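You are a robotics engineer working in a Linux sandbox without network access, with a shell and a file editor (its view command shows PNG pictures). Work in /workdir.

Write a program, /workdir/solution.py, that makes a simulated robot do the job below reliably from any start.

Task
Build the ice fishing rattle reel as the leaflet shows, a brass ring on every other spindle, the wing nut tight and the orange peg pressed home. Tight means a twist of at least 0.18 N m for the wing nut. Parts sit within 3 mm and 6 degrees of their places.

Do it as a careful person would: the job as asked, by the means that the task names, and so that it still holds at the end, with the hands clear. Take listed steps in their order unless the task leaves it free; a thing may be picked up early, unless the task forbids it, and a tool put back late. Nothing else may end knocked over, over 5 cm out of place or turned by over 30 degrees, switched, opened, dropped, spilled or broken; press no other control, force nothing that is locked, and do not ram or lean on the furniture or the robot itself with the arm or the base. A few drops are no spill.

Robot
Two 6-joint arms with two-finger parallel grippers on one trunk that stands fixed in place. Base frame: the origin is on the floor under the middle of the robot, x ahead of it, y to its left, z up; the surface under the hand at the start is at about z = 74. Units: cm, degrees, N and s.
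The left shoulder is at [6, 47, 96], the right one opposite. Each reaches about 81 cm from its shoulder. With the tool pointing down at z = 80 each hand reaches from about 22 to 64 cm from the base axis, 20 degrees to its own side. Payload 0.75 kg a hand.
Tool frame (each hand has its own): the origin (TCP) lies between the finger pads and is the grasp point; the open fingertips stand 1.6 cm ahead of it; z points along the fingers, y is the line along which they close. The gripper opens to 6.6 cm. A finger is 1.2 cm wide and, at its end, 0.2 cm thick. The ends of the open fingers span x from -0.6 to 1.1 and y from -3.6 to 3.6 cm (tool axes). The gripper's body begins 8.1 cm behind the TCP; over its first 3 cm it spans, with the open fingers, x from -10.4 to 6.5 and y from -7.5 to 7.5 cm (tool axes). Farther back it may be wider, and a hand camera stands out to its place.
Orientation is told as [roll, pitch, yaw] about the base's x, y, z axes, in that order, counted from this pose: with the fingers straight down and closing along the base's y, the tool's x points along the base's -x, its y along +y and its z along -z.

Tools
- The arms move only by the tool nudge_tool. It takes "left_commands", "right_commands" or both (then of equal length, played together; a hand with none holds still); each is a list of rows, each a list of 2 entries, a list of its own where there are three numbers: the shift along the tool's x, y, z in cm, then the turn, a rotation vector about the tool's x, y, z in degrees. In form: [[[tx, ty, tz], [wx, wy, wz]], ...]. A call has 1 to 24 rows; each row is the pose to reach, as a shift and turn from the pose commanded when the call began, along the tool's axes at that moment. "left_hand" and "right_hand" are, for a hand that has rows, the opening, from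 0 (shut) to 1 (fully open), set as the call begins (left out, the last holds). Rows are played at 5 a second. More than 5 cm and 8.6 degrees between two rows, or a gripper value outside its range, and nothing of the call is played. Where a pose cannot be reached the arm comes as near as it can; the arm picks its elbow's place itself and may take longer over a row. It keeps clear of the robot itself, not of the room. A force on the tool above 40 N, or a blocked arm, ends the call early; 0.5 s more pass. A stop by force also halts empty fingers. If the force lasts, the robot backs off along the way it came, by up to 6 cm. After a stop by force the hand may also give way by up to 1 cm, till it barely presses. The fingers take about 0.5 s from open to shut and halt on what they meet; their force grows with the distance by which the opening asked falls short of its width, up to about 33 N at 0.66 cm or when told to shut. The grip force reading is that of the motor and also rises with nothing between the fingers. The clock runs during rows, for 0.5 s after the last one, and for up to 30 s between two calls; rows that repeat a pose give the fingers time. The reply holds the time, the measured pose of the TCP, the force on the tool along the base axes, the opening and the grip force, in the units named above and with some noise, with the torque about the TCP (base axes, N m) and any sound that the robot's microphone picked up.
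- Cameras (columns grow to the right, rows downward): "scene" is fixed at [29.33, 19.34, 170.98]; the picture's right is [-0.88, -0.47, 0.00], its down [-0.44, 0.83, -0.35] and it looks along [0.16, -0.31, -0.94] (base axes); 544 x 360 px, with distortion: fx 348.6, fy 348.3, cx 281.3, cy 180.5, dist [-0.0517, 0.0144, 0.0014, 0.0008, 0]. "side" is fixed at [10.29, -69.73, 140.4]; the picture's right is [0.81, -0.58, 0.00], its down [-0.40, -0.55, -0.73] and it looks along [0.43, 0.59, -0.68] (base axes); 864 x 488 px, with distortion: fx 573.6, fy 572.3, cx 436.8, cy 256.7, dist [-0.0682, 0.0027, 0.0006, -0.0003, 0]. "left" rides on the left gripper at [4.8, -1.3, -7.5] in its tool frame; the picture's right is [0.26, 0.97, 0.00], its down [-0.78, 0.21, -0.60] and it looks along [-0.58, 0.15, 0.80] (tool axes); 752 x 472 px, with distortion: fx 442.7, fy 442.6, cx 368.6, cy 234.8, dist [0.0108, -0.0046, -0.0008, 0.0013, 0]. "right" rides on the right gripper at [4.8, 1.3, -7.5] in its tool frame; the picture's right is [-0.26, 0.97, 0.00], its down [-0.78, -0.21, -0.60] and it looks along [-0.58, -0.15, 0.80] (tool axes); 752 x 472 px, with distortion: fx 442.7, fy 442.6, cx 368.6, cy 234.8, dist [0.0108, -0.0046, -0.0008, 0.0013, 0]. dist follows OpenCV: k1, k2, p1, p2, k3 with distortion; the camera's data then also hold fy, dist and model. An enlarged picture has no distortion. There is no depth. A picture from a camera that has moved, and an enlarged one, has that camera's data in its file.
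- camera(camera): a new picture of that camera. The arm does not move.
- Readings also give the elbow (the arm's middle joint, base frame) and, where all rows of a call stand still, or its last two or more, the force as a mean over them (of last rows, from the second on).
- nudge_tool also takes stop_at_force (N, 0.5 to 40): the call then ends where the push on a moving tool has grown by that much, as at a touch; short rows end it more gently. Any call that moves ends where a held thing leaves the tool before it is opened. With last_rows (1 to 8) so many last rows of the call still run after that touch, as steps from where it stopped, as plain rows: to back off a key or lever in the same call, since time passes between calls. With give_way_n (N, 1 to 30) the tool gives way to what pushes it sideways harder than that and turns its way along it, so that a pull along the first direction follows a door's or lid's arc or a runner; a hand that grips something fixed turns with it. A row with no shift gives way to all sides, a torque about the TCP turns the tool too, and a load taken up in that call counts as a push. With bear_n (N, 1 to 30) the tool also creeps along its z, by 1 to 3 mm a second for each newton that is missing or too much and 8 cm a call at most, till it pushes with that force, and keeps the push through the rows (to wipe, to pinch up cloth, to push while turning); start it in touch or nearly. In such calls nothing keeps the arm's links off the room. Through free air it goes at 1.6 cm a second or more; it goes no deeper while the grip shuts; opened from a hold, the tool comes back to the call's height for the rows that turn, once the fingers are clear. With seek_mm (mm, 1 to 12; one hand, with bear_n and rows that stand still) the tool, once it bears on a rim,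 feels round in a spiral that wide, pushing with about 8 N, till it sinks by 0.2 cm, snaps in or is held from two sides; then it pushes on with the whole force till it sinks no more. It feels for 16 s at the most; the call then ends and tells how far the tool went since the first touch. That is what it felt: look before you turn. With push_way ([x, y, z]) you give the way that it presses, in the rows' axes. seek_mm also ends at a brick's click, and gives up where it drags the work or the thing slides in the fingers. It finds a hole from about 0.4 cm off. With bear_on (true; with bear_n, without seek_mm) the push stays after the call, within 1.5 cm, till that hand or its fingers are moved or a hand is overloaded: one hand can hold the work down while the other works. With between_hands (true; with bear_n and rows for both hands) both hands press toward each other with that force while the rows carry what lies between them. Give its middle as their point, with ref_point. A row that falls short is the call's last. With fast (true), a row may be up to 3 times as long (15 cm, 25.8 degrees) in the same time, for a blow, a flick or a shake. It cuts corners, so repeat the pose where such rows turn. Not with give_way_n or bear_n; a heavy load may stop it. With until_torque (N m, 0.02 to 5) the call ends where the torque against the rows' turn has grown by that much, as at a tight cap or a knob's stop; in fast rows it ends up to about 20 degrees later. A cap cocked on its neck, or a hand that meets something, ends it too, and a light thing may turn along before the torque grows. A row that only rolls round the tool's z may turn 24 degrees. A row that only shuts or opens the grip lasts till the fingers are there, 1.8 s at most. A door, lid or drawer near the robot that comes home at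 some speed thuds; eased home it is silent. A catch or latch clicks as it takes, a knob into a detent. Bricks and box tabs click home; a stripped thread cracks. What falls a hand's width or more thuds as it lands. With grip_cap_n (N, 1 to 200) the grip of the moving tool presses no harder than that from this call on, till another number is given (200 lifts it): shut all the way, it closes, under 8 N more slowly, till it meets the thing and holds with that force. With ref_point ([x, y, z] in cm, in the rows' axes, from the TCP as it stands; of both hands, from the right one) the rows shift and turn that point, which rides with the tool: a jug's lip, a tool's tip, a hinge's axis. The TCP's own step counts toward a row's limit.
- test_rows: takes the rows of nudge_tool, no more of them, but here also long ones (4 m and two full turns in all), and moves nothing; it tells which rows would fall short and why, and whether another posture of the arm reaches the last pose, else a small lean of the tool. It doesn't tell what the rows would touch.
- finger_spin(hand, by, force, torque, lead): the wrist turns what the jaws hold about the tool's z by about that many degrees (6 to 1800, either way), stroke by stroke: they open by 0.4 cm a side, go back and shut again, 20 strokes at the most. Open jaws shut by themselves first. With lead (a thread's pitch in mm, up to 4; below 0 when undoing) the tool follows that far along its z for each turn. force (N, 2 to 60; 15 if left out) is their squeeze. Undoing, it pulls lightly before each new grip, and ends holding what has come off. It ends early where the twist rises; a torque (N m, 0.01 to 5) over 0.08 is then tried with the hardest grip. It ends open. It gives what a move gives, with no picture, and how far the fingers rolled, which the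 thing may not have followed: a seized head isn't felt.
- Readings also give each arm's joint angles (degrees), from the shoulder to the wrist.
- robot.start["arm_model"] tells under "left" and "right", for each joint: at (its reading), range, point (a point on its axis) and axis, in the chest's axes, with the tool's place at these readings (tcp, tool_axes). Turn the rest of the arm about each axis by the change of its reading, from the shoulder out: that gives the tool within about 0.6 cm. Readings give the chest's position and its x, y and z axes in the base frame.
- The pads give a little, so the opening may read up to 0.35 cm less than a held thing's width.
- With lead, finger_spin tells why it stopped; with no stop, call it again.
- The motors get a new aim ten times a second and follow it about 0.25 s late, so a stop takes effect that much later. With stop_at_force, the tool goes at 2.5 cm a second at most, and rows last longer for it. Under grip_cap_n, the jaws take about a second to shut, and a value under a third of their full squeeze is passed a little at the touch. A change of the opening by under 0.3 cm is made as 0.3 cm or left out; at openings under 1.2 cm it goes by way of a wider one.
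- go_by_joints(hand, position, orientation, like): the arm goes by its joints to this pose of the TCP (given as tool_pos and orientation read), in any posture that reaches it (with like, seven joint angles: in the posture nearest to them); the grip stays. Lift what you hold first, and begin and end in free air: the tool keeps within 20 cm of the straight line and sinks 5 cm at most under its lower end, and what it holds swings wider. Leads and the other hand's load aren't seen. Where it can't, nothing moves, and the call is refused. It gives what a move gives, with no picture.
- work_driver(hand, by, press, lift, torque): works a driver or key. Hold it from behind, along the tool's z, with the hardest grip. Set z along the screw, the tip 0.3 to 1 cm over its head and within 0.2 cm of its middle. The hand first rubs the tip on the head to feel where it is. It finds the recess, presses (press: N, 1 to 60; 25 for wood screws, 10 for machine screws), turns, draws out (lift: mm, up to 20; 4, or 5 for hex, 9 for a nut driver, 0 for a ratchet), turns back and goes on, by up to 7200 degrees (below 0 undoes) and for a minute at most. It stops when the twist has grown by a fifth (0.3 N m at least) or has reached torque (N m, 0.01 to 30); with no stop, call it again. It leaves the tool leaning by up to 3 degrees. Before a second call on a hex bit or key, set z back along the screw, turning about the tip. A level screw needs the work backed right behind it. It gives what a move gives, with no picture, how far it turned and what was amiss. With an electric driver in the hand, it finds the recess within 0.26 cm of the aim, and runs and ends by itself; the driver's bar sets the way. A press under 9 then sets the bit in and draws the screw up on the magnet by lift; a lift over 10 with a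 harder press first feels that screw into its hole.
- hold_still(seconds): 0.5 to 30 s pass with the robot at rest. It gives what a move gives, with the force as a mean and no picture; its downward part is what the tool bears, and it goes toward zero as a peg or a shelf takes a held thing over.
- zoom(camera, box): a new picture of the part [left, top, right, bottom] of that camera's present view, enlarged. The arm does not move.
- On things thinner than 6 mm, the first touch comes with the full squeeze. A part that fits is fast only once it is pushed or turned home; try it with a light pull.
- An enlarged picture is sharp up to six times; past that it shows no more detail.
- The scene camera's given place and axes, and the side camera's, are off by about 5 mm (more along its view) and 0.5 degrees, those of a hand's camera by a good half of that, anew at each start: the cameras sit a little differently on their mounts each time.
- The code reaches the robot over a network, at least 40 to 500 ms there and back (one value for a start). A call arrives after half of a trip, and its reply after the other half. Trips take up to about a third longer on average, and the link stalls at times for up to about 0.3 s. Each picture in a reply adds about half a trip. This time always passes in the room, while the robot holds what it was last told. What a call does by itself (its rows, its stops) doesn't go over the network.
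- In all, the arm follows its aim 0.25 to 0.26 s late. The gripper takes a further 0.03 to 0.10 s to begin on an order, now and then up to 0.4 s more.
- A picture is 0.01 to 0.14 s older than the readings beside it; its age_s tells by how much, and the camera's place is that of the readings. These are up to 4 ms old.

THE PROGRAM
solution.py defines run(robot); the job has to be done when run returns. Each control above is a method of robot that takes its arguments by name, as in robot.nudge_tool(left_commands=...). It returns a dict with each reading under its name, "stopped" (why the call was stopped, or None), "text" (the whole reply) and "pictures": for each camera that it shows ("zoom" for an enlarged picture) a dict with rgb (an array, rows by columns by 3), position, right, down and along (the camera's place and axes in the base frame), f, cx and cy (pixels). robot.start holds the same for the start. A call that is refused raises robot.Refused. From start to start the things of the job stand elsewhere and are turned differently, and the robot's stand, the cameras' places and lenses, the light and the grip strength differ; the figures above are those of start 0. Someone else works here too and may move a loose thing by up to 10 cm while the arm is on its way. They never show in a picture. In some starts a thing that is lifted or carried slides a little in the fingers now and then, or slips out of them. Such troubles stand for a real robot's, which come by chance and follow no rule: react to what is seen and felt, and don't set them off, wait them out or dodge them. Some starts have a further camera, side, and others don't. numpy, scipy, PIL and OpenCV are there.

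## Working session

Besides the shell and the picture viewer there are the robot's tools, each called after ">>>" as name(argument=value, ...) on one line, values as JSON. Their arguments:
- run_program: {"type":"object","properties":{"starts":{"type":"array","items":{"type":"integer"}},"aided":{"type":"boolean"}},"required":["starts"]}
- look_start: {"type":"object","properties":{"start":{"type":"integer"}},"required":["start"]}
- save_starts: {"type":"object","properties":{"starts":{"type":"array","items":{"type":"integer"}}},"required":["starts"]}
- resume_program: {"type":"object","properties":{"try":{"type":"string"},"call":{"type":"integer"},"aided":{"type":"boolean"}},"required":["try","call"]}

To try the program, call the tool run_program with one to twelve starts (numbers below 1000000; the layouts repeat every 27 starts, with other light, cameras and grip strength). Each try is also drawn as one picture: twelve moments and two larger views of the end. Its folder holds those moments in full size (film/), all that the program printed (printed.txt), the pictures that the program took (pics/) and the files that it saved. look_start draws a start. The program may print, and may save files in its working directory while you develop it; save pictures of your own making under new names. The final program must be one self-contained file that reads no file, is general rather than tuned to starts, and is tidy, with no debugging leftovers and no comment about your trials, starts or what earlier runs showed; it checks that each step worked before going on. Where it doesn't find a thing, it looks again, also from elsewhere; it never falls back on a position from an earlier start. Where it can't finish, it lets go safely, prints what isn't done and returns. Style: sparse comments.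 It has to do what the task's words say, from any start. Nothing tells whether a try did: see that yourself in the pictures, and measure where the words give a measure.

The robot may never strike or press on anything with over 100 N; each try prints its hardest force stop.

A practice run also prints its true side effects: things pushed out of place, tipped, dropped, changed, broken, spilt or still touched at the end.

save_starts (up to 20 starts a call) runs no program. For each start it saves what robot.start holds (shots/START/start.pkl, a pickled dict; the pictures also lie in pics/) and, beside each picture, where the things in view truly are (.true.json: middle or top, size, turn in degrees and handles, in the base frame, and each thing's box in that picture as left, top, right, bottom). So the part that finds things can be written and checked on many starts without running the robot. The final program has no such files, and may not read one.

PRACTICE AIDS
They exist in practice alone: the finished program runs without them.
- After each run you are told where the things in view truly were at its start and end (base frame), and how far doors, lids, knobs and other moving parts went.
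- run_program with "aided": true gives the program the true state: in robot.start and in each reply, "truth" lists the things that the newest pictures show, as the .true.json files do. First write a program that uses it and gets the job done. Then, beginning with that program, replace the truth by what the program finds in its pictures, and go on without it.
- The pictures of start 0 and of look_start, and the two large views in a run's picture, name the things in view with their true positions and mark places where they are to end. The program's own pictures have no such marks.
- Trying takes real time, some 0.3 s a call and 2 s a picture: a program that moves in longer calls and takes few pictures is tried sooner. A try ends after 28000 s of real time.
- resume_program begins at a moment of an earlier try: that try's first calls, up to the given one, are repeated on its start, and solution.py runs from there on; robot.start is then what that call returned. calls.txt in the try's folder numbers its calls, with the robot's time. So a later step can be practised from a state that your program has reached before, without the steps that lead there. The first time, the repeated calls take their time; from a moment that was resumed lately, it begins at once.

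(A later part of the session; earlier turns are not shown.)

```bash
cd /workdir; cat src/55_survey.py src/60_plan.py
```

```text
# ---------------------------------------------------------------- the view from above

SCALE = 11
NEAR, FAR = np.array([12., -58]), np.array([86., 66])


def from_above(picture, camera, zoom=None):
    """Redraws a picture as if its camera looked straight down, sharpened by enlargements; gives it and its camera."""
    eye = camera.at()[:3, 3]
    y, x = np.meshgrid(np.arange(FAR[1], NEAR[1], -1 / SCALE), np.arange(FAR[0], NEAR[0], -1 / SCALE))
    points = apply(inv(camera.at()), np.stack([x, y, 0 * x + TABLE], -1))
    spots = picture.pixel(points)
    shown = picture.shows(spots) & (np.hypot(x - eye[0], y - eye[1]) < 1.3 * (eye[2] - TABLE))
    plain = sample(picture.rgb, spots) * shown[..., None].astype('u1')
    rgb = plain.copy()
    if zoom:
        size = picture.size / min(6, SCALE * np.median(points[..., 2]) / picture.f[0])
        for box in tiles(spots[shown & (x > 17) & (x < 75)][::37], size, picture.size):
            tile = zoom(box)
            uv = tile.pixel(points)
            inside = tile.shows(uv, 1) & shown
            fine = sample(tile.rgb, uv)[inside]
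            if len(fine):
                rgb[inside] = (fine * np.median((plain[inside] + 1.) / (fine + 1.), axis=0)).clip(0, 255)
    view = Picture(dict(rgb=rgb, position=eye, right=[0, -1, 0], down=[-1, 0, 0], along=[0, 0, -1],
                        f=SCALE * (eye[2] - TABLE), cx=SCALE * (FAR[1] - eye[1]), cy=SCALE * (FAR[0] - eye[0])))
    return view, Seat(camera, inv(camera.at()) @ view.T)


def tiles(spots, size, limit):
    """Overlapping boxes of one size that cover these pixels."""
    step = size - 10
    for v in np.arange(spots[:, 1].min(), spots[:, 1].max(), step[1]):
        row = spots[(spots[:, 1] >= v) & (spots[:, 1] <= v + step[1]), 0]
        for u in np.arange(row.min(), row.max(), step[0]):
            corner = np.clip([u - 5, v - 5], 0, limit - size)
            yield [int(c) for c in np.r_[corner, corner + size]]


def colours(picture):
    """For each colour, from 0 to 1, how much each pixel stands out from the bench in that way."""
    def ramp(v, low, high):
        return np.clip((v - low) / (high - low), 0, 1)
    level = np.log(cv2.GaussianBlur(picture.rgb, (0, 0), .8).astype('f4') + 6)
    ground = cv2.medianBlur(cv2.resize(picture.rgb, None, fx=1 / 8, fy=1 / 8, interpolation=cv2.INTER_AREA), 31)
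    light = (level - np.log(cv2.resize(ground, level.shape[1::-1]).astype('f4') + 6)).mean(2)
    r, g, b = cv2.split(level - np.median(level[picture.rgb.any(2)], axis=0))
    plain = 1 - ramp(r - b, .12, .3)
    slope = np.linalg.norm(np.dstack([cv2.Sobel(picture.tone, -1, k, 1 - k) for k in (0, 1)]), axis=2) / 8
    glints = ramp(cv2.GaussianBlur(slope, (0, 0), 1.5), 5, 14)
    return {'tan': 1 - plain, 'red': ramp(r - g, .3, .55), 'green': ramp(g - r, .08, .25),
            'white': plain * ramp(light, .1, .25), 'black': plain * ramp(-light, .22, .5),
            'steel': glints, 'brass': glints * (1 - .35 * plain)}


def silhouette(picture, points):
    mask, uv = np.zeros(picture.size[::-1], 'u1'), picture.pixel(points[points[:, 2] > 2])
    return cv2.fillConvexPoly(mask, cv2.convexHull(uv.round().astype('i4')), 1) if len(uv) else mask


def on_bench(picture, uv, height=0.):
    """The points at this height that show in these pixels of the view from above."""
    depth = picture.T[2, 3] - TABLE - height
    return apply(picture.T, np.insert((np.asarray(uv) - picture.centre) / picture.f, 2, 1, axis=-1) * depth)


def find_leaflet(picture):
    """The pose of the middle of the leaflet's foot."""
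    blue = cv2.blur(picture.rgb[..., 2], (3, 3))
    far = blue[:len(blue) // 3]
    paper = blue > (np.percentile(far, 95) + np.median(blue[blue > 0])) / 2
    paper = cv2.morphologyEx(paper.astype('u1'), cv2.MORPH_CLOSE, np.ones((7, 7)))
    paper = cv2.morphologyEx(paper, cv2.MORPH_OPEN, np.ones((5, 5)))
    outlines = cv2.findContours(paper, cv2.RETR_EXTERNAL, cv2.CHAIN_APPROX_SIMPLE)[0]
    hull = cv2.convexHull(max(outlines, key=lambda c: cv2.contourArea(c) * (c[:, 0, 1].min() < len(far))))
    corners = on_bench(picture, cv2.approxPolyDP(hull, .8 * SCALE, True)[:, 0])
    a, b = max(zip(corners, np.roll(corners, -1, axis=0)), key=lambda side: side[1][1] - side[0][1])
    return upright(*(a + b)[:2] / 2, TABLE, bearing(b - a) - np.pi / 2)


def find_edge(picture):
    """How far ahead of the robot the bench begins."""
    slope = np.linalg.norm(picture.tone[4:] - picture.tone[:-4], axis=2)[:, 27 * SCALE:-24 * SCALE]
    slope = np.median(cv2.dilate(slope, np.ones((7, 1))), axis=1)
    x = FAR[0] - (np.arange(len(slope)) + 5) / SCALE
    return np.r_[x[(x < 34) & (slope > 9 + 1.3 * np.median(slope))], 16][0]


def likely_places(picture, stain, shape, period, count):
    """The poses on the bench at which the shape's footprint is most filled and least surrounded by its colour."""
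    low = shape.skin[shape.skin[:, 2] < 3.3]
    size, height = np.linalg.norm(low[:, :2], axis=1).max(), low[:, 2].max() * .7
    step = 1 if size < 2.5 else 2 if size < 5 else 4
    stain = cv2.resize(stain, None, fx=1 / step, fy=1 / step, interpolation=cv2.INTER_AREA)
    r, rim = int((size + 1.2) * SCALE / step), int(.9 * SCALE / step)
    turns = spaced(0, period, min(1.2 / size, .4))[:-1] if period else [0.]
    scores = []
    for a in turns:
        inner = np.zeros((2 * r + 1, 2 * r + 1), 'f4')
        footprint = np.round(r - (low @ rz(a).T)[:, 1::-1] * SCALE / step).astype('i4')
        cv2.fillConvexPoly(inner, cv2.convexHull(footprint), 1)
        outer = cv2.dilate(inner, cv2.getStructuringElement(cv2.MORPH_ELLIPSE, (2 * rim + 1,) * 2)) - inner
        scores.append(cv2.filter2D(stain, -1, inner / inner.sum() - outer / outer.sum()))
    score, ways, places = np.max(scores, 0), np.argmax(scores, 0), []
    while len(places) < count and score.max() > .15:
        v, u = np.unravel_index(score.argmax(), score.shape)
        x, y, _ = on_bench(picture, (np.array([u, v]) + .5) * step - .5, height)
        places.append(upright(x, y, TABLE, turns[ways[v, u]]))
        cv2.circle(score, (int(u), int(v)), max(r // 3, int(2 * SCALE / step)), 0, -1)
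    return places


class Surveyor(Bench):
    def __init__(self, robot):
        super().__init__(robot)
        self.scene = Frame(self.belief, None, Picture(robot.start['pictures']['scene']).T, spread(.5, 1, .5, .5))
        self.leaflet = self.edge = self.cage = None
        counts = {'disc': 2, 'ring': 3, 'spindle': 6}
        self.parts = {name: [self.add(name) for _ in range(counts.get(name, 1))] for name in KINDS}
        self.holders = self.base, self.rack, self.tray = [self.parts[name][0] for name in ('reel arm', 'rack', 'tray')]
        for spindle, T in zip(self.parts['spindle'], RACK_SEATS):
            spindle.put(self.rack, T, spread(.1, .02, 1.5, 0))
        for name, T in TRAY_SEATS.items():
            self.parts[name][0].put(self.tray, T, spread(.15, .02, .1, 0))
        for thing in self.things:
            thing.home = thing.parent and Seat(thing.parent, thing.local())

    def loose(self):
        return [t for t in self.things if t.parent is None]

    def whole(self, thing):
        """The shape of a thing with all that sits on it."""
        return Group(*[(t.shape, inv(thing.at()) @ t.at()) for t in self.things if thing in t.hosts()])

    def glance(self, view, camera, thing):
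        """The arguments for finding a thing, with all on it, in a view from above."""
        shape, back = self.whole(thing), inv(camera.at())
        uv = view.pixel(apply(back @ thing.at(), shape.skin))
        near = [t for t in self.things if thing not in t.hosts() and np.linalg.norm(t.place() - thing.place()) < 25]
        return dict(picture=view.crop((uv.min(0) + uv.max(0)) / 2, np.ptp(uv, axis=0) / 2 + 5 * SCALE), camera=camera,
                    thing=thing, shape=shape, cover=Group(*[(t.shape, back @ t.at()) for t in near]))

    def locate(self, view, camera, stains, thing):
        """Looks for a lost thing all over the bench, save where other things are; tells whether it was found."""
        back = inv(camera.at())
        taken = (~view.rgb.any(2)).astype('u1')
        taken[int((FAR[0] - self.edge + 3) * SCALE):] = 1
        solids = [(t.shape.skin, t.at()) for t in self.things if not t.lost()] + [(LEAFLET.points, self.leaflet.at())]
        solids += [(PLATFORM.points, np.eye(4))] + [(thing.shape.skin, T) for T in thing.mirages]
        solids += [(shape.points, arm.at() @ T) for arm in self.arms for shape, T in jaws(arm.width)]
        for points, T in solids:
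            taken |= silhouette(view, apply(back @ T, points))
        stain = stains[thing.kind.colour] * (1 - cv2.dilate(taken, np.ones((9, 9))))
        shape, best = self.whole(thing), (.75, None)
        for lie in thing.kind.lies:
            period = thing.period if lie is STANDING else np.pi if thing.shape.reversible else 2 * np.pi
            turn = 0 if not period else 30 if period < 2 else 60 / np.ptp(shape.skin, axis=0).max() ** .7
            for T in likely_places(view, stain, Group((shape, lie)), period, 5):
                thing.put(None, T, spread(.6, .02, .1, turn), lie)
                glance = self.glance(view, camera, thing)
                score, found = match(**glance)
                if score > .5 and glance['picture'].support(shape, found[1], glance['cover'])[0] > .4:
                    fill = cv2.mean(stain, silhouette(view, apply(found[1], shape.skin)))[0]
                    TRACE('note', '    ', thing.name, T[:2, 3], round(fill, 2), round(score, 2), level=1.5)
                    if fill > .3 and score + .4 * fill > best[0]:
                        T = camera.at() @ found[1] @ inv(lie)
                        T = upright(*T[:2, 3], TABLE, yaw_of(T))
                        best = score + .4 * fill, (T, spread(1, .02, .1, min(turn, 9)), lie)
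        if best[1]:
            thing.put(None, *best[1])
        if not (best[1] and sight(**self.glance(view, camera, thing), least=.4)):
            thing.hide()
        return not thing.lost()

    def locate_lost(self, view, camera, things):
        """Gives those of these things that were lost and have been found."""
        stains = colours(view)
        return [t for t in things if t.parent is None and t.lost() and self.locate(view, camera, stains, t)]

    def overview(self):
        view, camera = from_above(Picture(self.robot.camera(camera='scene')['pictures']['scene']), self.scene,
                                  lambda box: Picture(self.robot.zoom(camera='scene', box=box)['pictures']['zoom']))
        if self.leaflet is None:
            self.leaflet, self.edge = Seat(self.scene, inv(self.scene.at()) @ find_leaflet(view)), find_edge(view)
        return view, camera

    def take_stock(self, view, camera):
        """Looks for the loose things where they were, and for the holders anywhere; gives those left in doubt."""
        missed = {}
        for thing in self.loose():
            thing.mirages = []
            if not thing.lost():
                thing.loosen(spread(.3, 0, 0, 2 if thing.period or thing.lying() else 0))
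                if not sight(**self.glance(view, camera, thing), least=.58):
                    missed[thing] = thing.at() @ inv(thing.lie), thing.lie
                    thing.lose()
        found = self.locate_lost(view, camera, self.holders)
        for thing, (T, lie) in missed.items():
            if thing not in found:
                thing.put(None, T, spread(.4, .05, .1, 4 if thing.period or lie is not STANDING else 0), lie)
        return [thing for thing in missed if thing not in found]
# ---------------------------------------------------------------- choosing grasps and places

FLOOR = TABLE + 14.5
DETOUR = 7
SPIN, ACROSS, ALONG = 15 * DEG, (-1, 0, 1, 11, 12, 13), (6, 18)
TILTS = np.array([0, 10, 20, 28, 35, 40, 43, 46, 49, -10, -20, -30, -40]) * DEG
SLANTS = np.array([52, 44, 36, 28, 16, 0, -16, -30, -42]) * DEG
ROLLS = np.array([0, 12, -12, 22, -22]) * DEG
HOUSING_CORNERS = np.vstack([block.corners for block in HOUSING])
HOUSING_EDGES = np.vstack([block.points[::4] for block in HOUSING])

# Hold: the tool's pose in a part's frame, the part's width there, how much wider the fingers open, and how much deeper
# they aim so as to be sure to touch what a thin part lies on.
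# Target: the goal's frame, how the part lies in it, the turn after which the goal is the same, the height at which
# the part meets its seat, and the heights from which it may be let go.
Hold = collections.namedtuple('Hold', 'T width cost room sink', defaults=(1.4, 0))
Target = collections.namedtuple('Target', 'T lie period entry drops', defaults=(STANDING, 0, 0, [0]))
Plan = collections.namedtuple('Plan', 'cost arm hold turn drop')


class Obstacles:
    """The things near a place, as points that the gripper has to stay clear of."""

    def __init__(self, bench, place, but=(), more=()):
        solids = [(t.shape, t.at()) for t in bench.things if t not in but] + list(more)
        skins = [apply(T, shape.skin) for shape, T in solids]
        skins = [P[np.linalg.norm((P - place)[:, :2], axis=1) < 24] for P in skins]
        skins = [P for P in skins if len(P)] + [np.zeros((1, 3))]
        self.points, self.starts = np.vstack(skins), np.cumsum([0] + [len(P) for P in skins[:-1]])
        self.leaflet = bench.leaflet.at()

    def cost(self, T, *widths):
        P = apply(inv(T), self.points)
        P[:, 1] = np.abs(P[:, 1])
        body = np.min([block.distance(P) for block in HOUSING], axis=0)
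        fingers = np.min([block.distance(P - [0, w / 2, 0]) for w in widths for block in (FINGER, KNUCKLE)], axis=0)
        body = np.r_[np.minimum.reduceat(body, self.starts), apply(T, HOUSING_CORNERS)[:, 2].min() - TABLE,
                     clearance(self.leaflet, T, max(widths)) - .5]
        fingers = np.minimum.reduceat(fingers, self.starts)
        if body.min() < .5 or fingers.min() < .08:
            return np.inf
        return (np.maximum(2 - body, 0) ** 2).sum() + 6 * (np.maximum(.7 - fingers, 0) ** 2).sum()


def clearance(leaflet, T, width):
    """How far the gripper is from the leaflet and from the robot's own platform."""
    points = np.vstack([HOUSING_EDGES] + [apply(J, shape.corners) for shape, J in jaws(width)])
    return min(LEAFLET.distance(apply(inv(leaflet) @ T, points)).min(), PLATFORM.distance(apply(T, points)).min())


def strain(arm, *poses):
    """A cost for the postures of these poses; infinite where the arm cannot take them well."""
    Q = [arm.joints(T) for T in poses]
    if min(margin(q) for q in Q) < 1.5 * DEG:
        return np.inf
    least = min(margin(q, 8 * DEG) for q in Q)
    return 3 * max(1 - least / (14 * DEG), 0) ** 2 + .25 * Q[0][3] ** 2 + .1 * Q[0][5] ** 2


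def lying_holds(thing):
    """Across the part, slanted so that it can be stood up and rolled for more reach, or by its ends."""
    radius, length, T = thing.lie[2, 3], 2 * abs(thing.lie[0, 3]), thing.at()
    waist = max(thing.kind.grip + .25, length / 2)
    ways = [(turn, way * tilt, roll, waist, thing.kind.width, (tilt - 40 * DEG) ** 2 + 14 * roll ** 2)
            for turn, way in ((np.pi, 1), (0, -1)) for tilt in SLANTS for roll in ROLLS
            if abs(roll) + abs(tilt) / 4 < 27 * DEG]
    if thing.shape is not NUT and length < FULL_OPENING - 1.2:
        ways += [(turn * DEG, k * SPIN, 0, length / 2, length, 4) for turn in (90, -90) for k in range(-3, 4)]
    for turn, tilt, roll, along, width, cost in ways:
        R = expm(roll * T[:3, 2]) @ facing(bearing(T[:, 2]) + turn, tilt)
        depth = radius - .15 - .5 * abs(R[2, 0]) - (width / 2 + .4) * abs(R[2, 1])
        cost += 30 * (R[:, 1] @ T[:3, 1]) ** 2 * (thing.shape is NUT)
        yield Hold(inv(T) @ pose(apply(T, along * UP) - R[:, 2] * depth / R[2, 2] - R @ FINGERTIP, R), width, cost)


def standing_holds(thing):
    """From all sides and at many tilts.

    Across the tray's ridge the fingertips reach under a part's foot, if need be leaning to one side; at a slant they
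    would twist the tray. Only between fingers that close along its tail does the reel arm hang level.
    """
    width, height = thing.kind.width, max(thing.kind.grip, .1)
    grips = [(spin, 0, width, height, 0) for spin in range(24)]
    if thing.parent is not None and thing.parent.shape is TRAY:
        grips = [(spin, 0, width, height, 5) for spin in ALONG]
        grips += [(spin, roll * DEG, width, thing.kind.grip + .015 * abs(roll), .1 * abs(roll))
                  for spin in ACROSS for roll in (0, 9, -9)]
    if thing.shape is NUT:
        grips = [(spin, 0, width, height, 0) for spin in ALONG] + [(spin, 0, BOSS, height, 1.5) for spin in ACROSS]
    if thing.shape is BASE:
        grips = [(spin + k, 0, width, z, (z - height) / 2 + .5 * k * k) for spin in ALONG for k in range(-2, 3)
                 for z in (height, 9.4, 11.5, 12.2)]
    for (spin, roll, width, height, cost), tilt in itertools.product(grips, TILTS):
        R, ahead, thin = facing(spin * SPIN, tilt), heading(spin * SPIN), thing.kind.grip < 0 < height
        corner = thin * .5 * np.cos(tilt) * np.clip(tilt / (25 * DEG), -1, 1) * ahead
        T = pose(corner + (height + .5 * abs(np.sin(tilt))) * UP - R @ FINGERTIP, R)
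        yield Hold(pose(R=expm(roll * ahead)) @ T, width, cost + 2 * (tilt - 15 * DEG) ** 2 + 6 * thin * tilt ** 2,
                   1.4 - 2 * abs(roll), thin * (.3 if thing.parent is None else .2))


def holds(thing):
    """The ways to take a thing as it rests now, the handiest first."""
    ways = list(lying_holds(thing) if thing.lying() else standing_holds(thing))
    return sorted(ways + [hold._replace(cost=hold.cost + 3, room=.6) for hold in ways], key=lambda hold: hold.cost)


def backed(T, distance):
    return T @ pose((0, 0, -distance))


def lifted(T, rise):
    """Straight up, or at a slant near the robot's platform, which overhangs the bench."""
    return shifted(T, rise * (UP + np.clip((24 - apply(T, FINGERTIP)[0]) / 12, 0, .4) * heading(0)))


def aloft(T, hang=0.):
    return lifted(T, over(FLOOR + hang, apply(T, FINGERTIP)[2]))


def stand_off(thing):
    return 9. if thing.name in ('disc', 'reel arm') else 5.


def pick_cost(arm, thing, hold, around):
    T = thing.at() @ hold.T
    if T[2, 2] > -.5:
        return np.inf
    view = backed(T, stand_off(thing))
    cost = hold.cost + strain(arm, T, view, aloft(view), aloft(T, thing.kind.grip))
    for step in (T, backed(T, 2.5), view, lifted(T, 2.5), lifted(T, 6)):
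        cost += around.cost(step, hold.width, hold.width + hold.room) * (1 if step is T else .2) if cost < np.inf else 0
    return cost


def easiest_pick(bench, thing, but=(), more=(), arms=None):
    around, best = Obstacles(bench, thing.place(), [thing, *but], more), np.inf
    for hold, arm in itertools.product(holds(thing), bench.arms if arms is None else arms):
        if hold.cost < best - 1:
            best = min(best, pick_cost(arm, thing, hold, around))
    return best


def picks(bench, thing, around):
    """The ways to have a thing in hand as (cost, arm, hold), the best first."""
    if isinstance(thing.parent, Arm):
        yield 0, thing.parent, Hold(inv(thing.local()), thing.parent.width, 0)
        return
    known = []
    for hold, arm in itertools.product(holds(thing), bench.arms):
        while known and known[0][0] <= hold.cost:
            yield known.pop(0)
        cost = pick_cost(arm, thing, hold, around) + .3 * (arm is not bench.busy) + bench.dislike(thing, arm, hold)
        bisect.insort(known, (cost, arm, hold), key=lambda pick: pick[0])
    yield from known


def put_cost(arm, T, width, hang, target, around):
    """Gives the cost of letting a thing go from the tool's pose T, and from how high that is best done."""
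    cost, drops = strain(arm, T, aloft(shifted(T, (target.entry + 3) * UP), hang)), target.drops
    if cost == np.inf:
        return cost, 0
    heights = np.r_[drops, spaced(drops[-1], max(target.entry, drops[-1]) + 2, 2)[1:]]
    costs = np.array([around.cost(shifted(T, h * UP), width, width + .9) for h in heights])
    return min((cost + costs[k:].max() + .35 * h, h) for k, h in enumerate(drops))


def easiest_puts(bench, thing, target, but=(), more=()):
    """For each arm, the least cost of putting a thing in its place from one of its handiest holds."""
    around = Obstacles(bench, target.T[:3, 3], [thing, *but], more)
    poses = [(target.T @ pose(R=rz(k * SPIN)) @ hold.T, hold.width) for hold in holds(thing)[:4] for k in range(24)]
    return {arm: min(put_cost(arm, T, width, thing.kind.grip, target, around)[0] for T, width in poses)
            for arm in bench.arms}


def prospects(bench, thing, target, but=(), more=()):
    """Gives the cost of putting a thing in its place from where a double of it lies, if need be by way of the bench."""
    arms = [arm for arm, cost in easiest_puts(bench, thing, target, but, more).items() if cost < 4]

    def prospect(double):
        direct = plan(bench, double, target, [thing, *but], more).cost
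        if direct < DETOUR:
            return direct
        return min(direct, DETOUR + easiest_pick(bench, double, [thing, *but], more, arms))
    return prospect


def plan(bench, thing, target, but=(), more=()):
    """The best arm, hold, turn about the goal's axis and height of release; no arm if there is no way."""
    here = Obstacles(bench, thing.place(), [thing, *but], more)
    there = Obstacles(bench, target.T[:3, 3], [t for t in bench.things if thing in t.hosts()] + list(but), more)
    best, known = Plan(np.inf, None, None, 0, 0), {}
    for first, arm, hold in picks(bench, thing, here):
        if first >= best.cost:
            break
        for turn in np.arange(0, 2 * np.pi - .01, target.period or SPIN):
            T = target.T @ pose(R=rz(turn)) @ target.lie @ hold.T
            key = arm.side, hold.width, tuple(T.round(3).ravel())
            if key not in known:
                known[key] = put_cost(arm, T, hold.width, thing.kind.grip, target, there)
            if first + known[key][0] < best.cost:
                best = Plan(first + known[key][0], arm, hold, turn, known[key][1])
    TRACE('planned', thing, best)
    return best


def grid(bench, step):
    x, y = np.meshgrid(np.arange(bench.edge + 3, 58, step), np.arange(-50, 50, step))
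    return np.c_[x.ravel(), y.ravel(), 0 * x.ravel() + TABLE]


def gaps(points, shape, T):
    """How far each point is from the shape, seen from above."""
    return cKDTree(apply(T, shape.skin)[:, :2]).query(points[..., :2])[0]


def gap_to(thing, shape, T):
    return gaps(apply(thing.at(), thing.shape.skin), shape, T).min()


def reaches(bench, points):
    return [np.linalg.norm((points - arm.shoulder)[..., :2], axis=-1) for arm in bench.arms]


def over(value, limit):
    return np.maximum(value - limit, 0)


def sites(bench):
    """Poses for the reel arm, the best first: both arms reach it, one of them upright, and there is room around it."""
    base = bench.base
    axles = np.vstack([base.place(), grid(bench, 1.)])
    left, right = reaches(bench, axles)
    near = np.minimum(left, right)
    cost = .12 * over(near, 52) ** 2 + .04 * over(left, 62) ** 2 + .05 * over(right, 59) ** 2
    cost += .1 * over(31, axles[:, 0]) ** 2
    effort = 5 if bench.cage else 1.5
    cost += effort * (np.arange(len(axles)) > 0) + .02 * np.linalg.norm(axles - base.place(), axis=1)
    usable = (near < 56.5) & (left < 69) & (right < 66.5) & (axles[:, 0] > max(bench.edge + 4.5, 27))
    axles, turns = axles[usable], np.arange(-8, 9) * SPIN
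    along = np.array([heading(yaw_of(base.at()) + a) for a in turns])
    spine = axles[:, None, None] + np.linspace(0, 15, 6)[:, None] * along[:, None]
    half_width = np.linspace(6, 2.2, 6)
    cost = cost[usable, None] + .5 * turns ** 2 + effort * ((turns != 0) & (np.flatnonzero(usable) == 0)[:, None])
    tail = spine[:, :, -1]
    cost += over(max(bench.edge + 5, 27.5), tail[..., 0]) ** 2
    cost += 9 * over(5, LEAFLET.distance(apply(inv(bench.leaflet.at()), tail)))
    errands = zip(reaches(bench, bench.parts['peg'][0].place()), reaches(bench, tail))
    cost += np.min([min(.1 * over(fetch, 58) ** 2, 4) + .1 * over(put, 59) ** 2 for fetch, put in errands], axis=0)
    for thing in bench.things:
        if base in thing.hosts() or thing.lost():
            continue
        gap = gaps(spine, thing.shape, thing.at())
        room, to_axle = (gap - half_width).min(-1), gap[..., 0]
        if thing in (bench.rack, bench.tray):
            cost += 40 * over(1.2, room) + .3 * over(2.5, room)
        elif thing.parent is not None:
            cost += .06 * over(12, to_axle) ** 2
        else:
            crowding = .25 * over(3, room) ** 2 + .05 * over(11, to_axle) ** 2
            cost += np.where(room < 1.3, 4 if thing.name == 'disc' else 1.6, np.minimum(crowding, 1.6))
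    for k in np.argsort(cost, axis=None)[:2000]:
        i, j = np.unravel_index(k, cost.shape)
        if cost[i, j] < 25:
            yield cost[i, j], pose(axles[i], rz(bearing(along[j])))


def spots(bench, thing, site):
    """Free places away from the reel's site as (cost, the arm that brings the thing, pose), the best first."""
    points = grid(bench, 2.)
    size = thing.shape.radius if thing.name == 'disc' else 2.5
    others = [(t.shape, t.at()) for t in bench.things if t is not thing] + [(FINISHED, site)]
    room = np.min([gaps(points, shape, T) for shape, T in others], axis=0) - size
    room = np.minimum(room, np.minimum(LEAFLET.distance(apply(inv(bench.leaflet.at()), points)) - size - 3,
                                       2 * (points[:, 0] - max(bench.edge, 22) - size)))
    common = .15 * over(7, room) ** 2 + 99 * (room < 1.5) + over(np.abs(points[:, 1]), 42)
    common += .05 * over(18 + size, np.linalg.norm(points - site[:3, 3], axis=1)) ** 2
    common += .03 * np.linalg.norm(points - thing.place(), axis=1)
    found = []
    for (bring, near), (fetch, far) in itertools.product(zip(bench.arms, reaches(bench, points)), repeat=2):
        cost = common + .015 * (far - 43) ** 2 + .06 * over(near, 56) ** 2
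        for _ in range(3):
            k = cost.argmin()
            found.append((cost[k], bring, pose(points[k], rz(bearing(fetch.shoulder - points[k])))))
            cost += 99 * (np.linalg.norm(points - points[k], axis=1) < 7)
    return sorted((spot for spot in found if spot[0] < 99), key=lambda spot: spot[0])
```

```bash
cd /workdir; cat src/70_moves.py src/75_hunt.py
```

```text
# ---------------------------------------------------------------- picking and placing

class Worker(Surveyor):
    def __init__(self, robot):
        super().__init__(robot)
        self.busy = self.helper = None
        self.tried = []
        self.far_camera = Frame(self.belief, None, np.eye(4), np.zeros(6))

    def dislike(self, thing, arm, hold):
        """A cost for taking a thing much as it was taken before."""
        R = (thing.at() @ hold.T)[:3, :3]
        return sum(1.2 for t, a, old in self.tried if t is thing and a is arm and np.linalg.norm(logm(old.T @ R)) < .3)

    def travel(self, arm, goal, opening=None):
        if opening and opening > arm.width + .5 and arm.tip()[2] < FLOOR - 1:
            arm.glide(aloft(arm.at()), 2.5)
        here = arm.at()
        if np.linalg.norm((here - goal)[:2, 3]) < 1 and np.abs(arm.joints(goal) - arm.q).max() < 30 * DEG:
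            return arm.glide(goal, 2.5, opening=opening)
        hang = max(arm.hang(here), arm.hang(goal))
        for rise in (0, 5, 10):
            up, above = (aloft(T, hang) for T in (here, goal))
            start, end = (arm.joints(T) for T in (up, above))
            swing = arm.arc(start, end, FLOOR + hang + rise)
            if not self.leaflet or min(clearance(self.leaflet.at(), arm.at(q), FULL_OPENING) for q in swing) > 1:
                break
        self.belief.loosen(arm.slots, arm.DOUBT * .04)
        arm.follow(arm.line(here, up, 2.5) + swing + arm.line(above, goal, 2.5), opening)

    def park(self, arm):
        self.travel(arm, pose([26, 52 * arm.sign, 102], facing(20 * DEG * arm.sign, 0)))

    def dismiss(self):
        if self.helper:
            self.park(self.helper)
        self.helper = None

    def use(self, arm):
        if arm is not self.busy:
            self.dismiss()
            if self.busy:
                self.park(self.busy)
        self.busy = arm

    def nearest_arm(self, place):
        return min(self.arms, key=lambda arm: np.linalg.norm(place - arm.shoulder))

    def face(self, arm, target, distance, turn, tilt, thing=None):
        """Points the hand's camera at a place, from where the thing shows well; tells whether there is such a view."""
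        self.use(arm)
        around, radial, q = Obstacles(self, target), bearing(target - arm.shoulder), arm.q
        views = [(viewpoint(target, radial + turn + a, t, distance), .5 * a * a + 3 * (t - tilt) ** 2)
                 for a in np.arange(-4, 5) * 20 * DEG for t in TILTS]
        views = sorted(((cost + strain(arm, T, aloft(T)), k, T) for k, (T, cost) in enumerate(views)))
        best = np.inf, None
        for cost, _, T in views:
            if cost >= best[0]:
                break
            cost += around.cost(T, FULL_OPENING)
            if cost < best[0]:
                arm.q = arm.joints(T)
                hidden = over(3, self.shown(arm.first, arm.camera, thing)) if thing else 0
                best = min(best, (cost + hidden, T), key=lambda view: view[0])
        arm.q = q
        if best[0] < np.inf:
            self.travel(arm, best[1], opening=FULL_OPENING)
        return best[0] < np.inf

    def inspect(self, arm, target, distance, things, turn=0., tilt=15 * DEG):
        """Looks at these things from where the first of them shows well."""
        if self.face(arm, target, distance, turn, tilt, things[0]):
            return self.see(arm, *things)
        return [False] * len(things)

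    def verify(self, thing):
        """Takes a close look at where a thing is thought to be."""
        middle, distance = apply(thing.at(), thing.shape.skin.mean(0)), 28 if thing in self.holders else 22
        arm = self.nearest_arm(middle)
        return any(self.inspect(arm, middle, distance, thing.hosts()[:2], turn)[0] for turn in (.7, -.7))

    def post(self, place):
        """The idle arm goes to where its camera looks across at this place."""
        arm = self.helper = next(a for a in self.arms if a is not self.busy)
        way, distance = bearing(place - arm.shoulder), np.linalg.norm((place - arm.shoulder)[:2])
        radius = np.clip(distance - 28, 25, 36)
        tilt = np.arctan2(distance - radius + 8, 103 - place[2]) - 33 * DEG
        self.travel(arm, pose(arm.shoulder + radius * heading(way) + 2 * UP, facing(way, tilt)), opening=FULL_OPENING)

    def watch_from_afar(self, things):
        """The idle arm sees how these things stand to each other."""
        if not self.helper:
            self.post(np.mean([t.place() for t in things], axis=0))
        self.far_camera.put(self.helper.camera, np.eye(4), spread(.15, .15, .3, .3))
        return self.read(self.snapshot(self.helper, things), self.far_camera, things)

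    def pick(self, thing, way, lift=1.6):
        arm, hold = way.arm, way.hold
        wide, bias = min(hold.width + hold.room, FULL_OPENING), np.zeros(3)
        self.use(arm)
        self.tried.append((thing, arm, (thing.at() @ hold.T)[:3, :3]))
        view = backed(thing.at() @ hold.T, stand_off(thing))
        self.travel(arm, view, opening=FULL_OPENING if thing.name in ('disc', 'reel arm') else wide)
        if not self.see(arm, thing)[0]:
            self.dismiss()
            if not self.inspect(arm, thing.place(), 22, thing.hosts()[:2], tilt=0)[0]:
                raise Trouble(f'the {thing.name} is not where it was', thing)
            self.travel(arm, backed(thing.at() @ hold.T, stand_off(thing)), opening=wide)
        for _ in range(3):
            T = shifted(thing.at() @ hold.T, bias - hold.sink * UP)
            near = backed(T, 2)
            stopped = arm.follow(arm.line(arm.at(), near, 1.5) + arm.line(near, T, .5), opening=wide, free=False)
            miss = arm.tip() - apply(thing.at() @ hold.T, FINGERTIP)
            miss[2] += np.clip(-miss[2], 0, hold.sink)
            TRACE('note', '  land', miss, level=1 if np.linalg.norm(miss) > .25 else 1.2)
            if stopped or np.linalg.norm(miss) < .25 and miss[2] < (.08 if hold.sink else .25):
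                break
            bias -= .5 * miss.clip(-.4, .4) * (miss[2] < .4)
        if stopped or np.linalg.norm(miss) > .6:
            raise Trouble(f'the fingers did not get to the {thing.name}')
        held = inv(arm.at()) @ thing.at()
        arm.grip(0)
        TRACE('note', '  gripped', thing.name, arm.width, offset(inv(hold.T), held)[:3], level=1.2)
        if abs(arm.width - hold.width + .15) > .4:
            raise Trouble(f'the fingers did not close on the {thing.name}', thing)
        held[1, 3] -= apply(held @ hold.T, FINGERTIP)[1]
        on_reel = self.base in thing.hosts()[1:]
        thing.put(arm, held, spread(.15, .12, 3, 3 if thing.period else 0))
        arm.load, arm.span = thing, arm.width
        arm.glide(shifted(arm.at(), lift * UP), .5, free=False)
        if on_reel:
            self.jostle()

    def look_in_hand(self, arm, marks=()):
        """Finds the held part anew, and with it what it is to go on; tells which of them were found."""
        part = arm.load
        part.loosen(spread(.15, .15, 2.5, 1.5 if part.period else 0))
        found = self.see(arm, part, *marks)
        return [found[0] or self.see(arm, part)[0], *found[1:]]

    def lower(self, arm, seat, height, step, bias=0., **options):
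        """Brings the held part to a height over its seat; gives where its foot then is, from that point."""
        goal = seat.at() @ at_height(height)
        arm.glide(shifted(goal, bias) @ inv(arm.load.local()), step, **options)
        arm.check_span()
        miss = arm.load.place() - goal[:3, 3]
        TRACE('note', f'  lower {height:.2f}', miss, level=1.2)
        return miss

    def hover(self, arm, seat, entry, marks, twice=False):
        """Brings the held part over its seat, and sees how the two stand to each other."""
        part = arm.load
        self.travel(arm, seat.at() @ at_height(entry + 2.2) @ inv(part.local()))
        held, *found = self.look_in_hand(arm, marks)
        if not held:
            raise Trouble(f'the {part.name} is not held as it was', part)
        TRACE('note', '  doubt', part.name, round(self.belief.doubt(seat, part), 3), found, level=1)
        seen = any(f and seat.parent in mark.hosts() for f, mark in zip(found, marks))
        if twice or not seen or self.belief.doubt(seat, part) > .1:
            if not seen:
                self.jostle()
            found = self.watch_from_afar([part, *marks])[1:]
            if not (seen or any(f and seat.parent in mark.hosts() for f, mark in zip(found, marks))):
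                raise Trouble(f'the {seat.parent.name} is not where it was', seat.parent)
            TRACE('note', '  doubt far', round(self.belief.doubt(seat, part), 3), level=1)

    def line_up(self, arm, seat, height):
        """Stops with the held part just over its seat; gives the aim's correction with which that came right."""
        bias = np.zeros(3)
        for _ in range(4):
            miss = self.lower(arm, seat, height, .5, bias)
            bias -= .4 * miss * [1, 1, 0]
            if np.linalg.norm(miss[:2]) < .17:
                break
            self.lower(arm, seat, height + 1.2, .6, free=False)
        return bias

    def enter(self, arm, seat, entry, depth, marks):
        """Starts the held part into or onto its seat; pressing down pushes outward, so it aims a little inward."""
        part, inward = arm.load, -heading(bearing(seat.place() - arm.shoulder))
        limit = depth - (.25 if part.name == 'peg' else .42)
        for attempt in range(4):
            self.hover(arm, seat, entry, marks, part.name == 'disc' or attempt > 0)
            bias = self.line_up(arm, seat, entry + .5) + .08 * inward
            short = self.lower(arm, seat, entry - depth, .3, bias, free=False)[2]
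            TRACE('note', '  enter', part.name, attempt, round(short, 2), level=1)
            if short < limit or self.feel(arm, seat, entry - depth, bias, inward, limit):
                return
            self.lower(arm, seat, entry + 1.6, .6, free=False)
        raise Trouble(f'the {part.name} did not go on', part)

    def feel(self, arm, seat, height, bias, inward, limit):
        """Slides the part round on what it bears on; tells whether it sank to within the limit of this height."""
        part = arm.load
        here = start = shifted(seat.at() @ at_height(height), bias) @ inv(part.local())
        self.jostle()
        for angle in np.arange(5) * np.pi / 2:
            goal = shifted(start, .3 * inward + .6 * rz(angle) @ inward)
            arm.follow(arm.line(here, goal, .25), free=False)
            arm.check_span()
            here, T = goal, inv(seat.at()) @ part.at()
            TRACE('note', '    feel', T[:3, 3] - height * UP, level=1)
            if T[2, 3] < height + limit:
                self.belief.update(seat, part, pose(T[2, 3] * UP, T[:3, :3]), np.diag([300., 300, 0, 0, 0, 0]))
                self.lower(arm, seat, height, .3, free=False)
                return True
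        return False

    def jostle(self):
        """Whatever touches the reel may shift it and turn its cage."""
        self.base.loosen(spread(.15, 0, 0, 1))
        if self.cage:
            self.cage.loosen(spread(0, 0, .1, 2))

    def release(self, arm, parent, T, doubt, lie=STANDING):
        part, arm.load = arm.load, None
        part.put(parent, T, doubt, lie)
        arm.grip(min(arm.width + 1.05, FULL_OPENING), rows=2)

    def set_down(self, arm, goal, lie):
        """Lays the held part on the bench."""
        part = arm.load
        self.dismiss()
        self.travel(arm, goal @ at_height(2.5) @ lie @ inv(part.local()))
        self.look_in_hand(arm)
        arm.glide(goal @ at_height(-.05) @ lie @ inv(part.local()), .5, free=False)
        T = part.at() @ inv(lie)
        self.release(arm, None, upright(*T[:2, 3], TABLE, yaw_of(T)), spread(.4, .02, .1, 5), lie)
        arm.glide(shifted(arm.at(), 2.5 * UP), .8, free=False)

    def shift(self, part, site, outlook=lambda double: 0, limit=np.inf):
        """Moves a part to a free place, if that and outlook, the cost of using it there, stay under the limit."""
        lies = part.kind.lies[:1 + (part.lying() or isinstance(part.parent, Arm))]
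        ways = [(lie, turn, 2 * np.pi) for lie in lies if lie is not STANDING for turn in (90, -90, 55, -55, 125, -125)]
        ways += [(lie, 0, 0) for lie in lies if lie is STANDING]
        best, double = (np.inf, None, None, None), copy.copy(part)
        for (cost, _, spot), (lie, turn, period) in itertools.product(spots(self, part, site), ways):
            double.parent, double.base, double.lie = None, spot @ pose(R=rz(turn * DEG)), lie
            cost += 5 * (lie is not lies[0])
            later = outlook(double) if cost + 2 < best[0] else np.inf
            if later < limit:
                way = plan(self, part, Target(double.base, lie, period))
                if way.cost + later < limit and cost + way.cost + 2 * later < best[0]:
                    best = cost + way.cost + 2 * later, way, double.base @ pose(R=rz(way.turn)), lie
                    TRACE('keep')
        _, way, goal, lie = best
        if way:
            TRACE('kept')
            TRACE('note', 'SHIFT', LOG['plan'], 'to', goal[:2, 3], 'standing' if lie is STANDING else 'lying')
            if not way.arm.load:
                self.pick(part, way)
            self.set_down(way.arm, goal, lie)
        return bool(way)

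    def put_aside(self, arm):
        """Lays the held part on the bench, if need be just as it hangs."""
        part, T = arm.load, arm.at()
        if part is not self.base:
            if self.shift(part, self.base.at()):
                return
            spot = next(spot for _, bring, spot in spots(self, part, self.base.at()) if bring is arm)[:3, 3]
            T = pose(spot + 10 * UP, facing(bearing(spot - arm.shoulder), 0))
            self.travel(arm, T)
        lowest = apply(T @ part.local(), part.shape.skin)[:, 2].min()
        arm.glide(shifted(T, (TABLE + .1 - lowest) * UP), .5, free=False)
        self.release(arm, None, part.at(), np.zeros(6))
        part.lose()

    def let_go(self):
        """Empties the hand; what cannot be carried off is given up, and not pulled at again."""
        arm = self.busy
        if arm and arm.load:
            try:
                self.put_aside(arm)
            except Trouble as trouble:
                print(trouble)
            if not arm.load:
                return
            arm.load.lose()
            arm.load = None
        if arm:
            arm.grip(min(arm.width + 1.5, FULL_OPENING))

    def carry_reel(self, site, way):
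        """Carries the reel arm by its axle, just clear of what it passes over."""
        arm, base = way.arm, self.base
        self.pick(base, way)
        swing = arm.arc(arm.q, arm.joints(site @ at_height(1.6) @ inv(base.local())), 0)
        swept = cKDTree(np.vstack([apply(arm.at(q) @ base.local(), BOARD.skin)[:, :2] for q in swing]))
        passed = np.vstack([apply(t.at(), t.shape.skin) for t in self.things if base not in t.hosts()])
        lift = np.r_[passed[swept.query(passed[:, :2])[0] < 1.5, 2] - TABLE, 0].max() + 4
        start = arm.at()
        arm.glide(shifted(start, (lift - 1.6) * UP), .8)
        base.loosen(spread(.3, .3, 8, 3))
        level = self.see(arm, base)[0] and lean(base.at()) < 11 * DEG
        TRACE('note', '  reel lifted: lean', round(lean(base.at()) / DEG, 1), level)
        if not level and sum(t is base for t, _, _ in self.tried) < 4:
            arm.glide(shifted(start, -1.6 * UP), .5, free=False)
            self.release(arm, None, upright(*base.place()[:2], TABLE, yaw_of(base.at())), spread(.8, .02, .1, 8))
            raise Trouble('the reel arm does not hang level', base)
        for _ in range(2):
            goal = site @ at_height(lift) @ inv(base.local())
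            if np.abs(offset(arm.at(), goal)[3:]).max() > 6 * DEG or np.linalg.norm((arm.at() - goal)[:3, 3]) > 1:
                if strain(arm, goal) < np.inf:
                    arm.follow(arm.arc(arm.q, arm.joints(goal), arm.tip()[2] - .5))
                    base.loosen(spread(.3, .3, 4, 25))
                    self.see(arm, base)
            TRACE('note', '  reel in hand: lift', round(lift, 1), 'lean', round(lean(base.at()) / DEG, 1), base.place(), round(yaw_of(base.at()) / DEG))
        arm.glide(upright(*site[:3, 3], yaw_of(base.at())) @ inv(base.local()), .5, free=False)
        self.release(arm, None, upright(*base.place()[:2], TABLE, yaw_of(base.at())), spread(.5, .02, .1, 20))
        arm.glide(shifted(arm.at(), 3 * UP), .8, free=False)




# ---------------------------------------------------------------- finding what has fallen

View = collections.namedtuple('View', 'picture T cover mask')
Lead = collections.namedtuple('Lead', 'share weight T')


class Veil:
    """Hides whatever shows on the marked pixels of a picture."""

    def __init__(self, picture, mask):
        self.picture, self.mask = picture, mask

    def hides(self, P, eye):
        return sample(self.mask, self.picture.pixel(P)[None])[0] > 0 if len(P) else np.zeros(0, bool)


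def attitudes(part, step):
    """All attitudes in which a part can come to rest, about a step apart."""
    for tilt in spaced(0, np.pi / len(part.shape.flips), step):
        for azimuth in spaced(0, 2 * np.pi, step / max(np.sin(tilt), step / 6))[1:]:
            R = turn_onto(UP, rz(azimuth) @ ry(tilt) @ UP + 1e-6)
            if part.shape is not NUT:
                yield R
                continue
            for spin in spaced(0, np.pi, step)[1:]:
                if lean(part.nearest_lie(pose(R=R @ rz(spin)))[1]) < 32 * DEG:
                    yield R @ rz(spin)


class Hunter(Worker):
    def spot(self, view, camera, things):
        """Looks for those that are lost in a view from above; what was lost during the work gets a close look."""
        doubtful = [t for t in self.locate_lost(view, camera, things) if t.last is not None]
        TRACE('stock', self, view, camera, doubtful)
        refuted = [t for t in doubtful if not self.verify(t)]
        for thing in refuted:
            thing.mirages.append(thing.at())
            thing.hide()
        return refuted

    def comb(self, things):
        """Passes the hands' cameras over the bench till these things are found."""
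        for arm, radius, angle in itertools.product(self.arms, (27, 42), (0, 35, 70)):
            if any(t.lost() for t in things):
                way = -arm.sign * angle * DEG
                self.use(arm)
                self.travel(arm, pose(arm.shoulder + radius * heading(way) + 6 * UP, facing(way, -10 * DEG)),
                            opening=FULL_OPENING)
                self.spot(*from_above(arm.picture(), arm.camera), self.things)

    def freeze(self, picture, arm):
        """Keeps a picture with its camera's pose, and marks the pixels at which the known things have their edges."""
        cover, T = self.cover(arm.camera), arm.camera.at()
        mask = silhouette(picture, apply(inv(T) @ self.leaflet.at(), LEAFLET.points))
        for shape, S in cover.members:
            if shape in (FINGER, KNUCKLE):
                mask |= cv2.dilate(silhouette(picture, apply(S, shape.corners)), np.ones((11, 11)))
            else:
                P, D = picture.outline(shape, S, cover)
                strokes = picture.pixel(apply(S, np.stack([P - .2 * D, P + .2 * D], 1)))
                cv2.polylines(mask, list(strokes.round().astype('i4')), False, 1, 3)
        return View(picture, T, cover, mask)

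    def hot_spots(self, views, part, place):
        """Points near a place where the part could rest and all views show strange edges; each with its views."""
        extent = np.ptp(part.shape.skin, axis=0) / 2
        step = max(.5, extent.max() / 6)
        across = np.arange(-10, 10, step)
        P = np.array(list(itertools.product(across, across, np.arange(.4, 14, step)))) + [*place[:2], TABLE]
        known = cKDTree(np.vstack([apply(t.at(), t.shape.skin) for t in self.things]))
        P = P[np.minimum(known.query(P)[0], P[:, 2] - TABLE) < extent.max() + .5]
        heat, seen = np.zeros((2, len(views), len(P)))
        for k, (picture, T, cover, mask) in enumerate(views):
            C = apply(inv(T), P)
            slope = np.linalg.norm(np.dstack([cv2.Sobel(picture.tone, -1, i, 1 - i) for i in (0, 1)]), axis=2) / 8
            strange = np.sqrt(np.clip(slope - 2 * picture.floor(), 0, 10)) * (1 - cv2.dilate(mask, np.ones((3, 3))))
            blur = .55 * extent.mean() * picture.f[0] / np.median(C[:, 2])
            strange = cv2.GaussianBlur(strange.astype('f4'), (0, 0), blur)
            uv = picture.pixel(C)
            seen[k] = picture.shows(uv, 8) & ~cover.hides(C, np.zeros(3))
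            heat[k] = strange[tuple(np.clip(uv, 0, picture.size - 1).astype(int).T[::-1])] * seen[k]
        score = np.sqrt(heat).sum(0) / (seen.sum(0) + .7) * (seen.sum(0) > 1)
        for _ in range(6):
            k = score.argmax()
            TRACE('note', '    hot', P[k], round(score[k], 2), heat[:, k], level=1.3)
            yield P[k], [views[i] for i in np.argsort(-heat[:, k]) if seen[i, k]]
            score *= np.linalg.norm(P - P[k], axis=1) > max(extent.max(), 1.5)

    def bear_out(self, part, T, views):
        """Draws a part from this pose onto the strange edges of all views; gives how well it meets them."""
        middle = pose(apply(T, part.shape.skin.mean(0)))
        part.put(None, middle, spread(.5, .5, 10, 10), inv(middle) @ T)
        views = [(picture, camera, Group(cover, Veil(picture, mask))) for picture, camera, cover, mask in views]
        for picture, camera, cover in views:
            self.far_camera.put(None, camera, spread(.04, .04, .1, .1))
            share, found = match(picture, self.far_camera, part, part.shape, cover)
            if share > .4:
                part.belief.x = found[0]
                part.belief.update(self.far_camera, part, *found[1:])
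            elif len(picture.outline(part.shape, inv(camera) @ part.at(), cover)[0]) > 80:
                break
        T = part.at()
        part.hide()
        supports = [picture.support(part.shape, inv(camera) @ T, cover) for picture, camera, cover in views]
        shares, counts = np.array(supports).T
        weights = np.minimum(counts / 80, 1)
        return Lead(shares @ weights / max(weights.sum(), 1.5), (shares - .35) @ counts, T)

    def deduce(self, views, part, place):
        """Finds a part, resting anyhow near a place, from the edges that nothing else accounts for."""
        middle, size = part.shape.skin.mean(0), np.ptp(part.shape.skin, axis=0).max() / 2
        turns, leads = list(attitudes(part, max(.5 / size, .15))), []
        for spot, near in self.hot_spots(views, part, place):
            if not near or any(lead.share > .6 for lead in leads):
                break
            picture, camera, _, mask = near[0]
            target, reach = apply(inv(camera), spot), (.6 * size + .6)
            depths = spaced(-size / 2, size / 2, 6 / size) if size > 4 else [0]
            guesses = [pose(target + d * unit(target) - R @ middle, R)
                       for d in depths for R in camera[:3, :3].T @ turns]
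            found = picture.search(part.shape, guesses, Group(), reach * picture.f[0] / target[2], None, mask)
            leads += [self.bear_out(part, camera @ T, near + [v for v in views if v not in near]) for _, T in found[:6]]
        if part.shape is DISC:
            upside_down = pose(UP, np.diag([1, -1, -1]))
            leads += [self.bear_out(part, lead.T @ upside_down, views) for lead in leads if lead.share > .42]
        TRACE('leads', part, leads)
        leads = [lead for lead in leads if lead.share > .48 and apply(lead.T, part.shape.skin)[:, 2].min() > TABLE - .5]
        if leads:
            lie, T = part.nearest_lie(max(leads, key=lambda lead: lead.weight).T)
            part.put(None, T, spread(.15, .12, 4, 4), lie)
        return bool(leads)

    def rummage(self, part, place, seats):
        """Looks at a place from several sides for a lost part, on one of these seats or resting anyhow."""
        arm, views = self.nearest_arm(place), []
        doubt = spread(.12 if part.name == 'ring' else .06, .3, 3, 90 * bool(part.period))
        for turn, tilt in ((0, -10), (1.2, 10), (-1.2, 10)):
            if not self.face(arm, place, 27, turn, tilt * DEG):
                return False
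            picture = arm.picture()
            self.read(picture, arm.camera, [t for t in self.things if np.linalg.norm(t.place() - place) < 20])
            for seat in seats:
                part.put(seat.parent, seat.T, doubt)
                if (self.shown(picture, arm.camera, part) > 1
                        and sight(picture, arm.camera, part, self.cover(arm.camera, part), .6)
                        and offset(seat.at(), part.at())[2] > -.25):
                    return True
                part.hide()
            views.append(self.freeze(picture, arm))
        TRACE('views', self, views, part, place)
        found = self.deduce(views, part, place)
        TRACE('deduced', views, part)
        return found

    def hunt(self, part, seats):
        """Searches where a lost part was last, and on everything that it may have fallen on."""
        hosts = [(self.base, 0), (self.base, 12), (self.rack, 0), (self.tray, 5)] + [(t, 0) for t in self.parts['disc']]
        start, done = part.last[:3, 3], []
        places = [apply(host.at(), [x, 0, 0]) for host, x in hosts if not host.lost()] + [start]
        for place in sorted(places, key=lambda p: np.linalg.norm((p - start)[:2]) - 12 * (p is places[0])):
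            place = np.r_[place[:2], TABLE + (7 if place is places[0] else 3)]
            if all(np.linalg.norm((place - other)[:2]) > 6 for other in done):
                done.append(place)
                if self.rummage(part, place, [seat for seat in seats if np.linalg.norm(seat.place() - place) < 13]):
                    return
```

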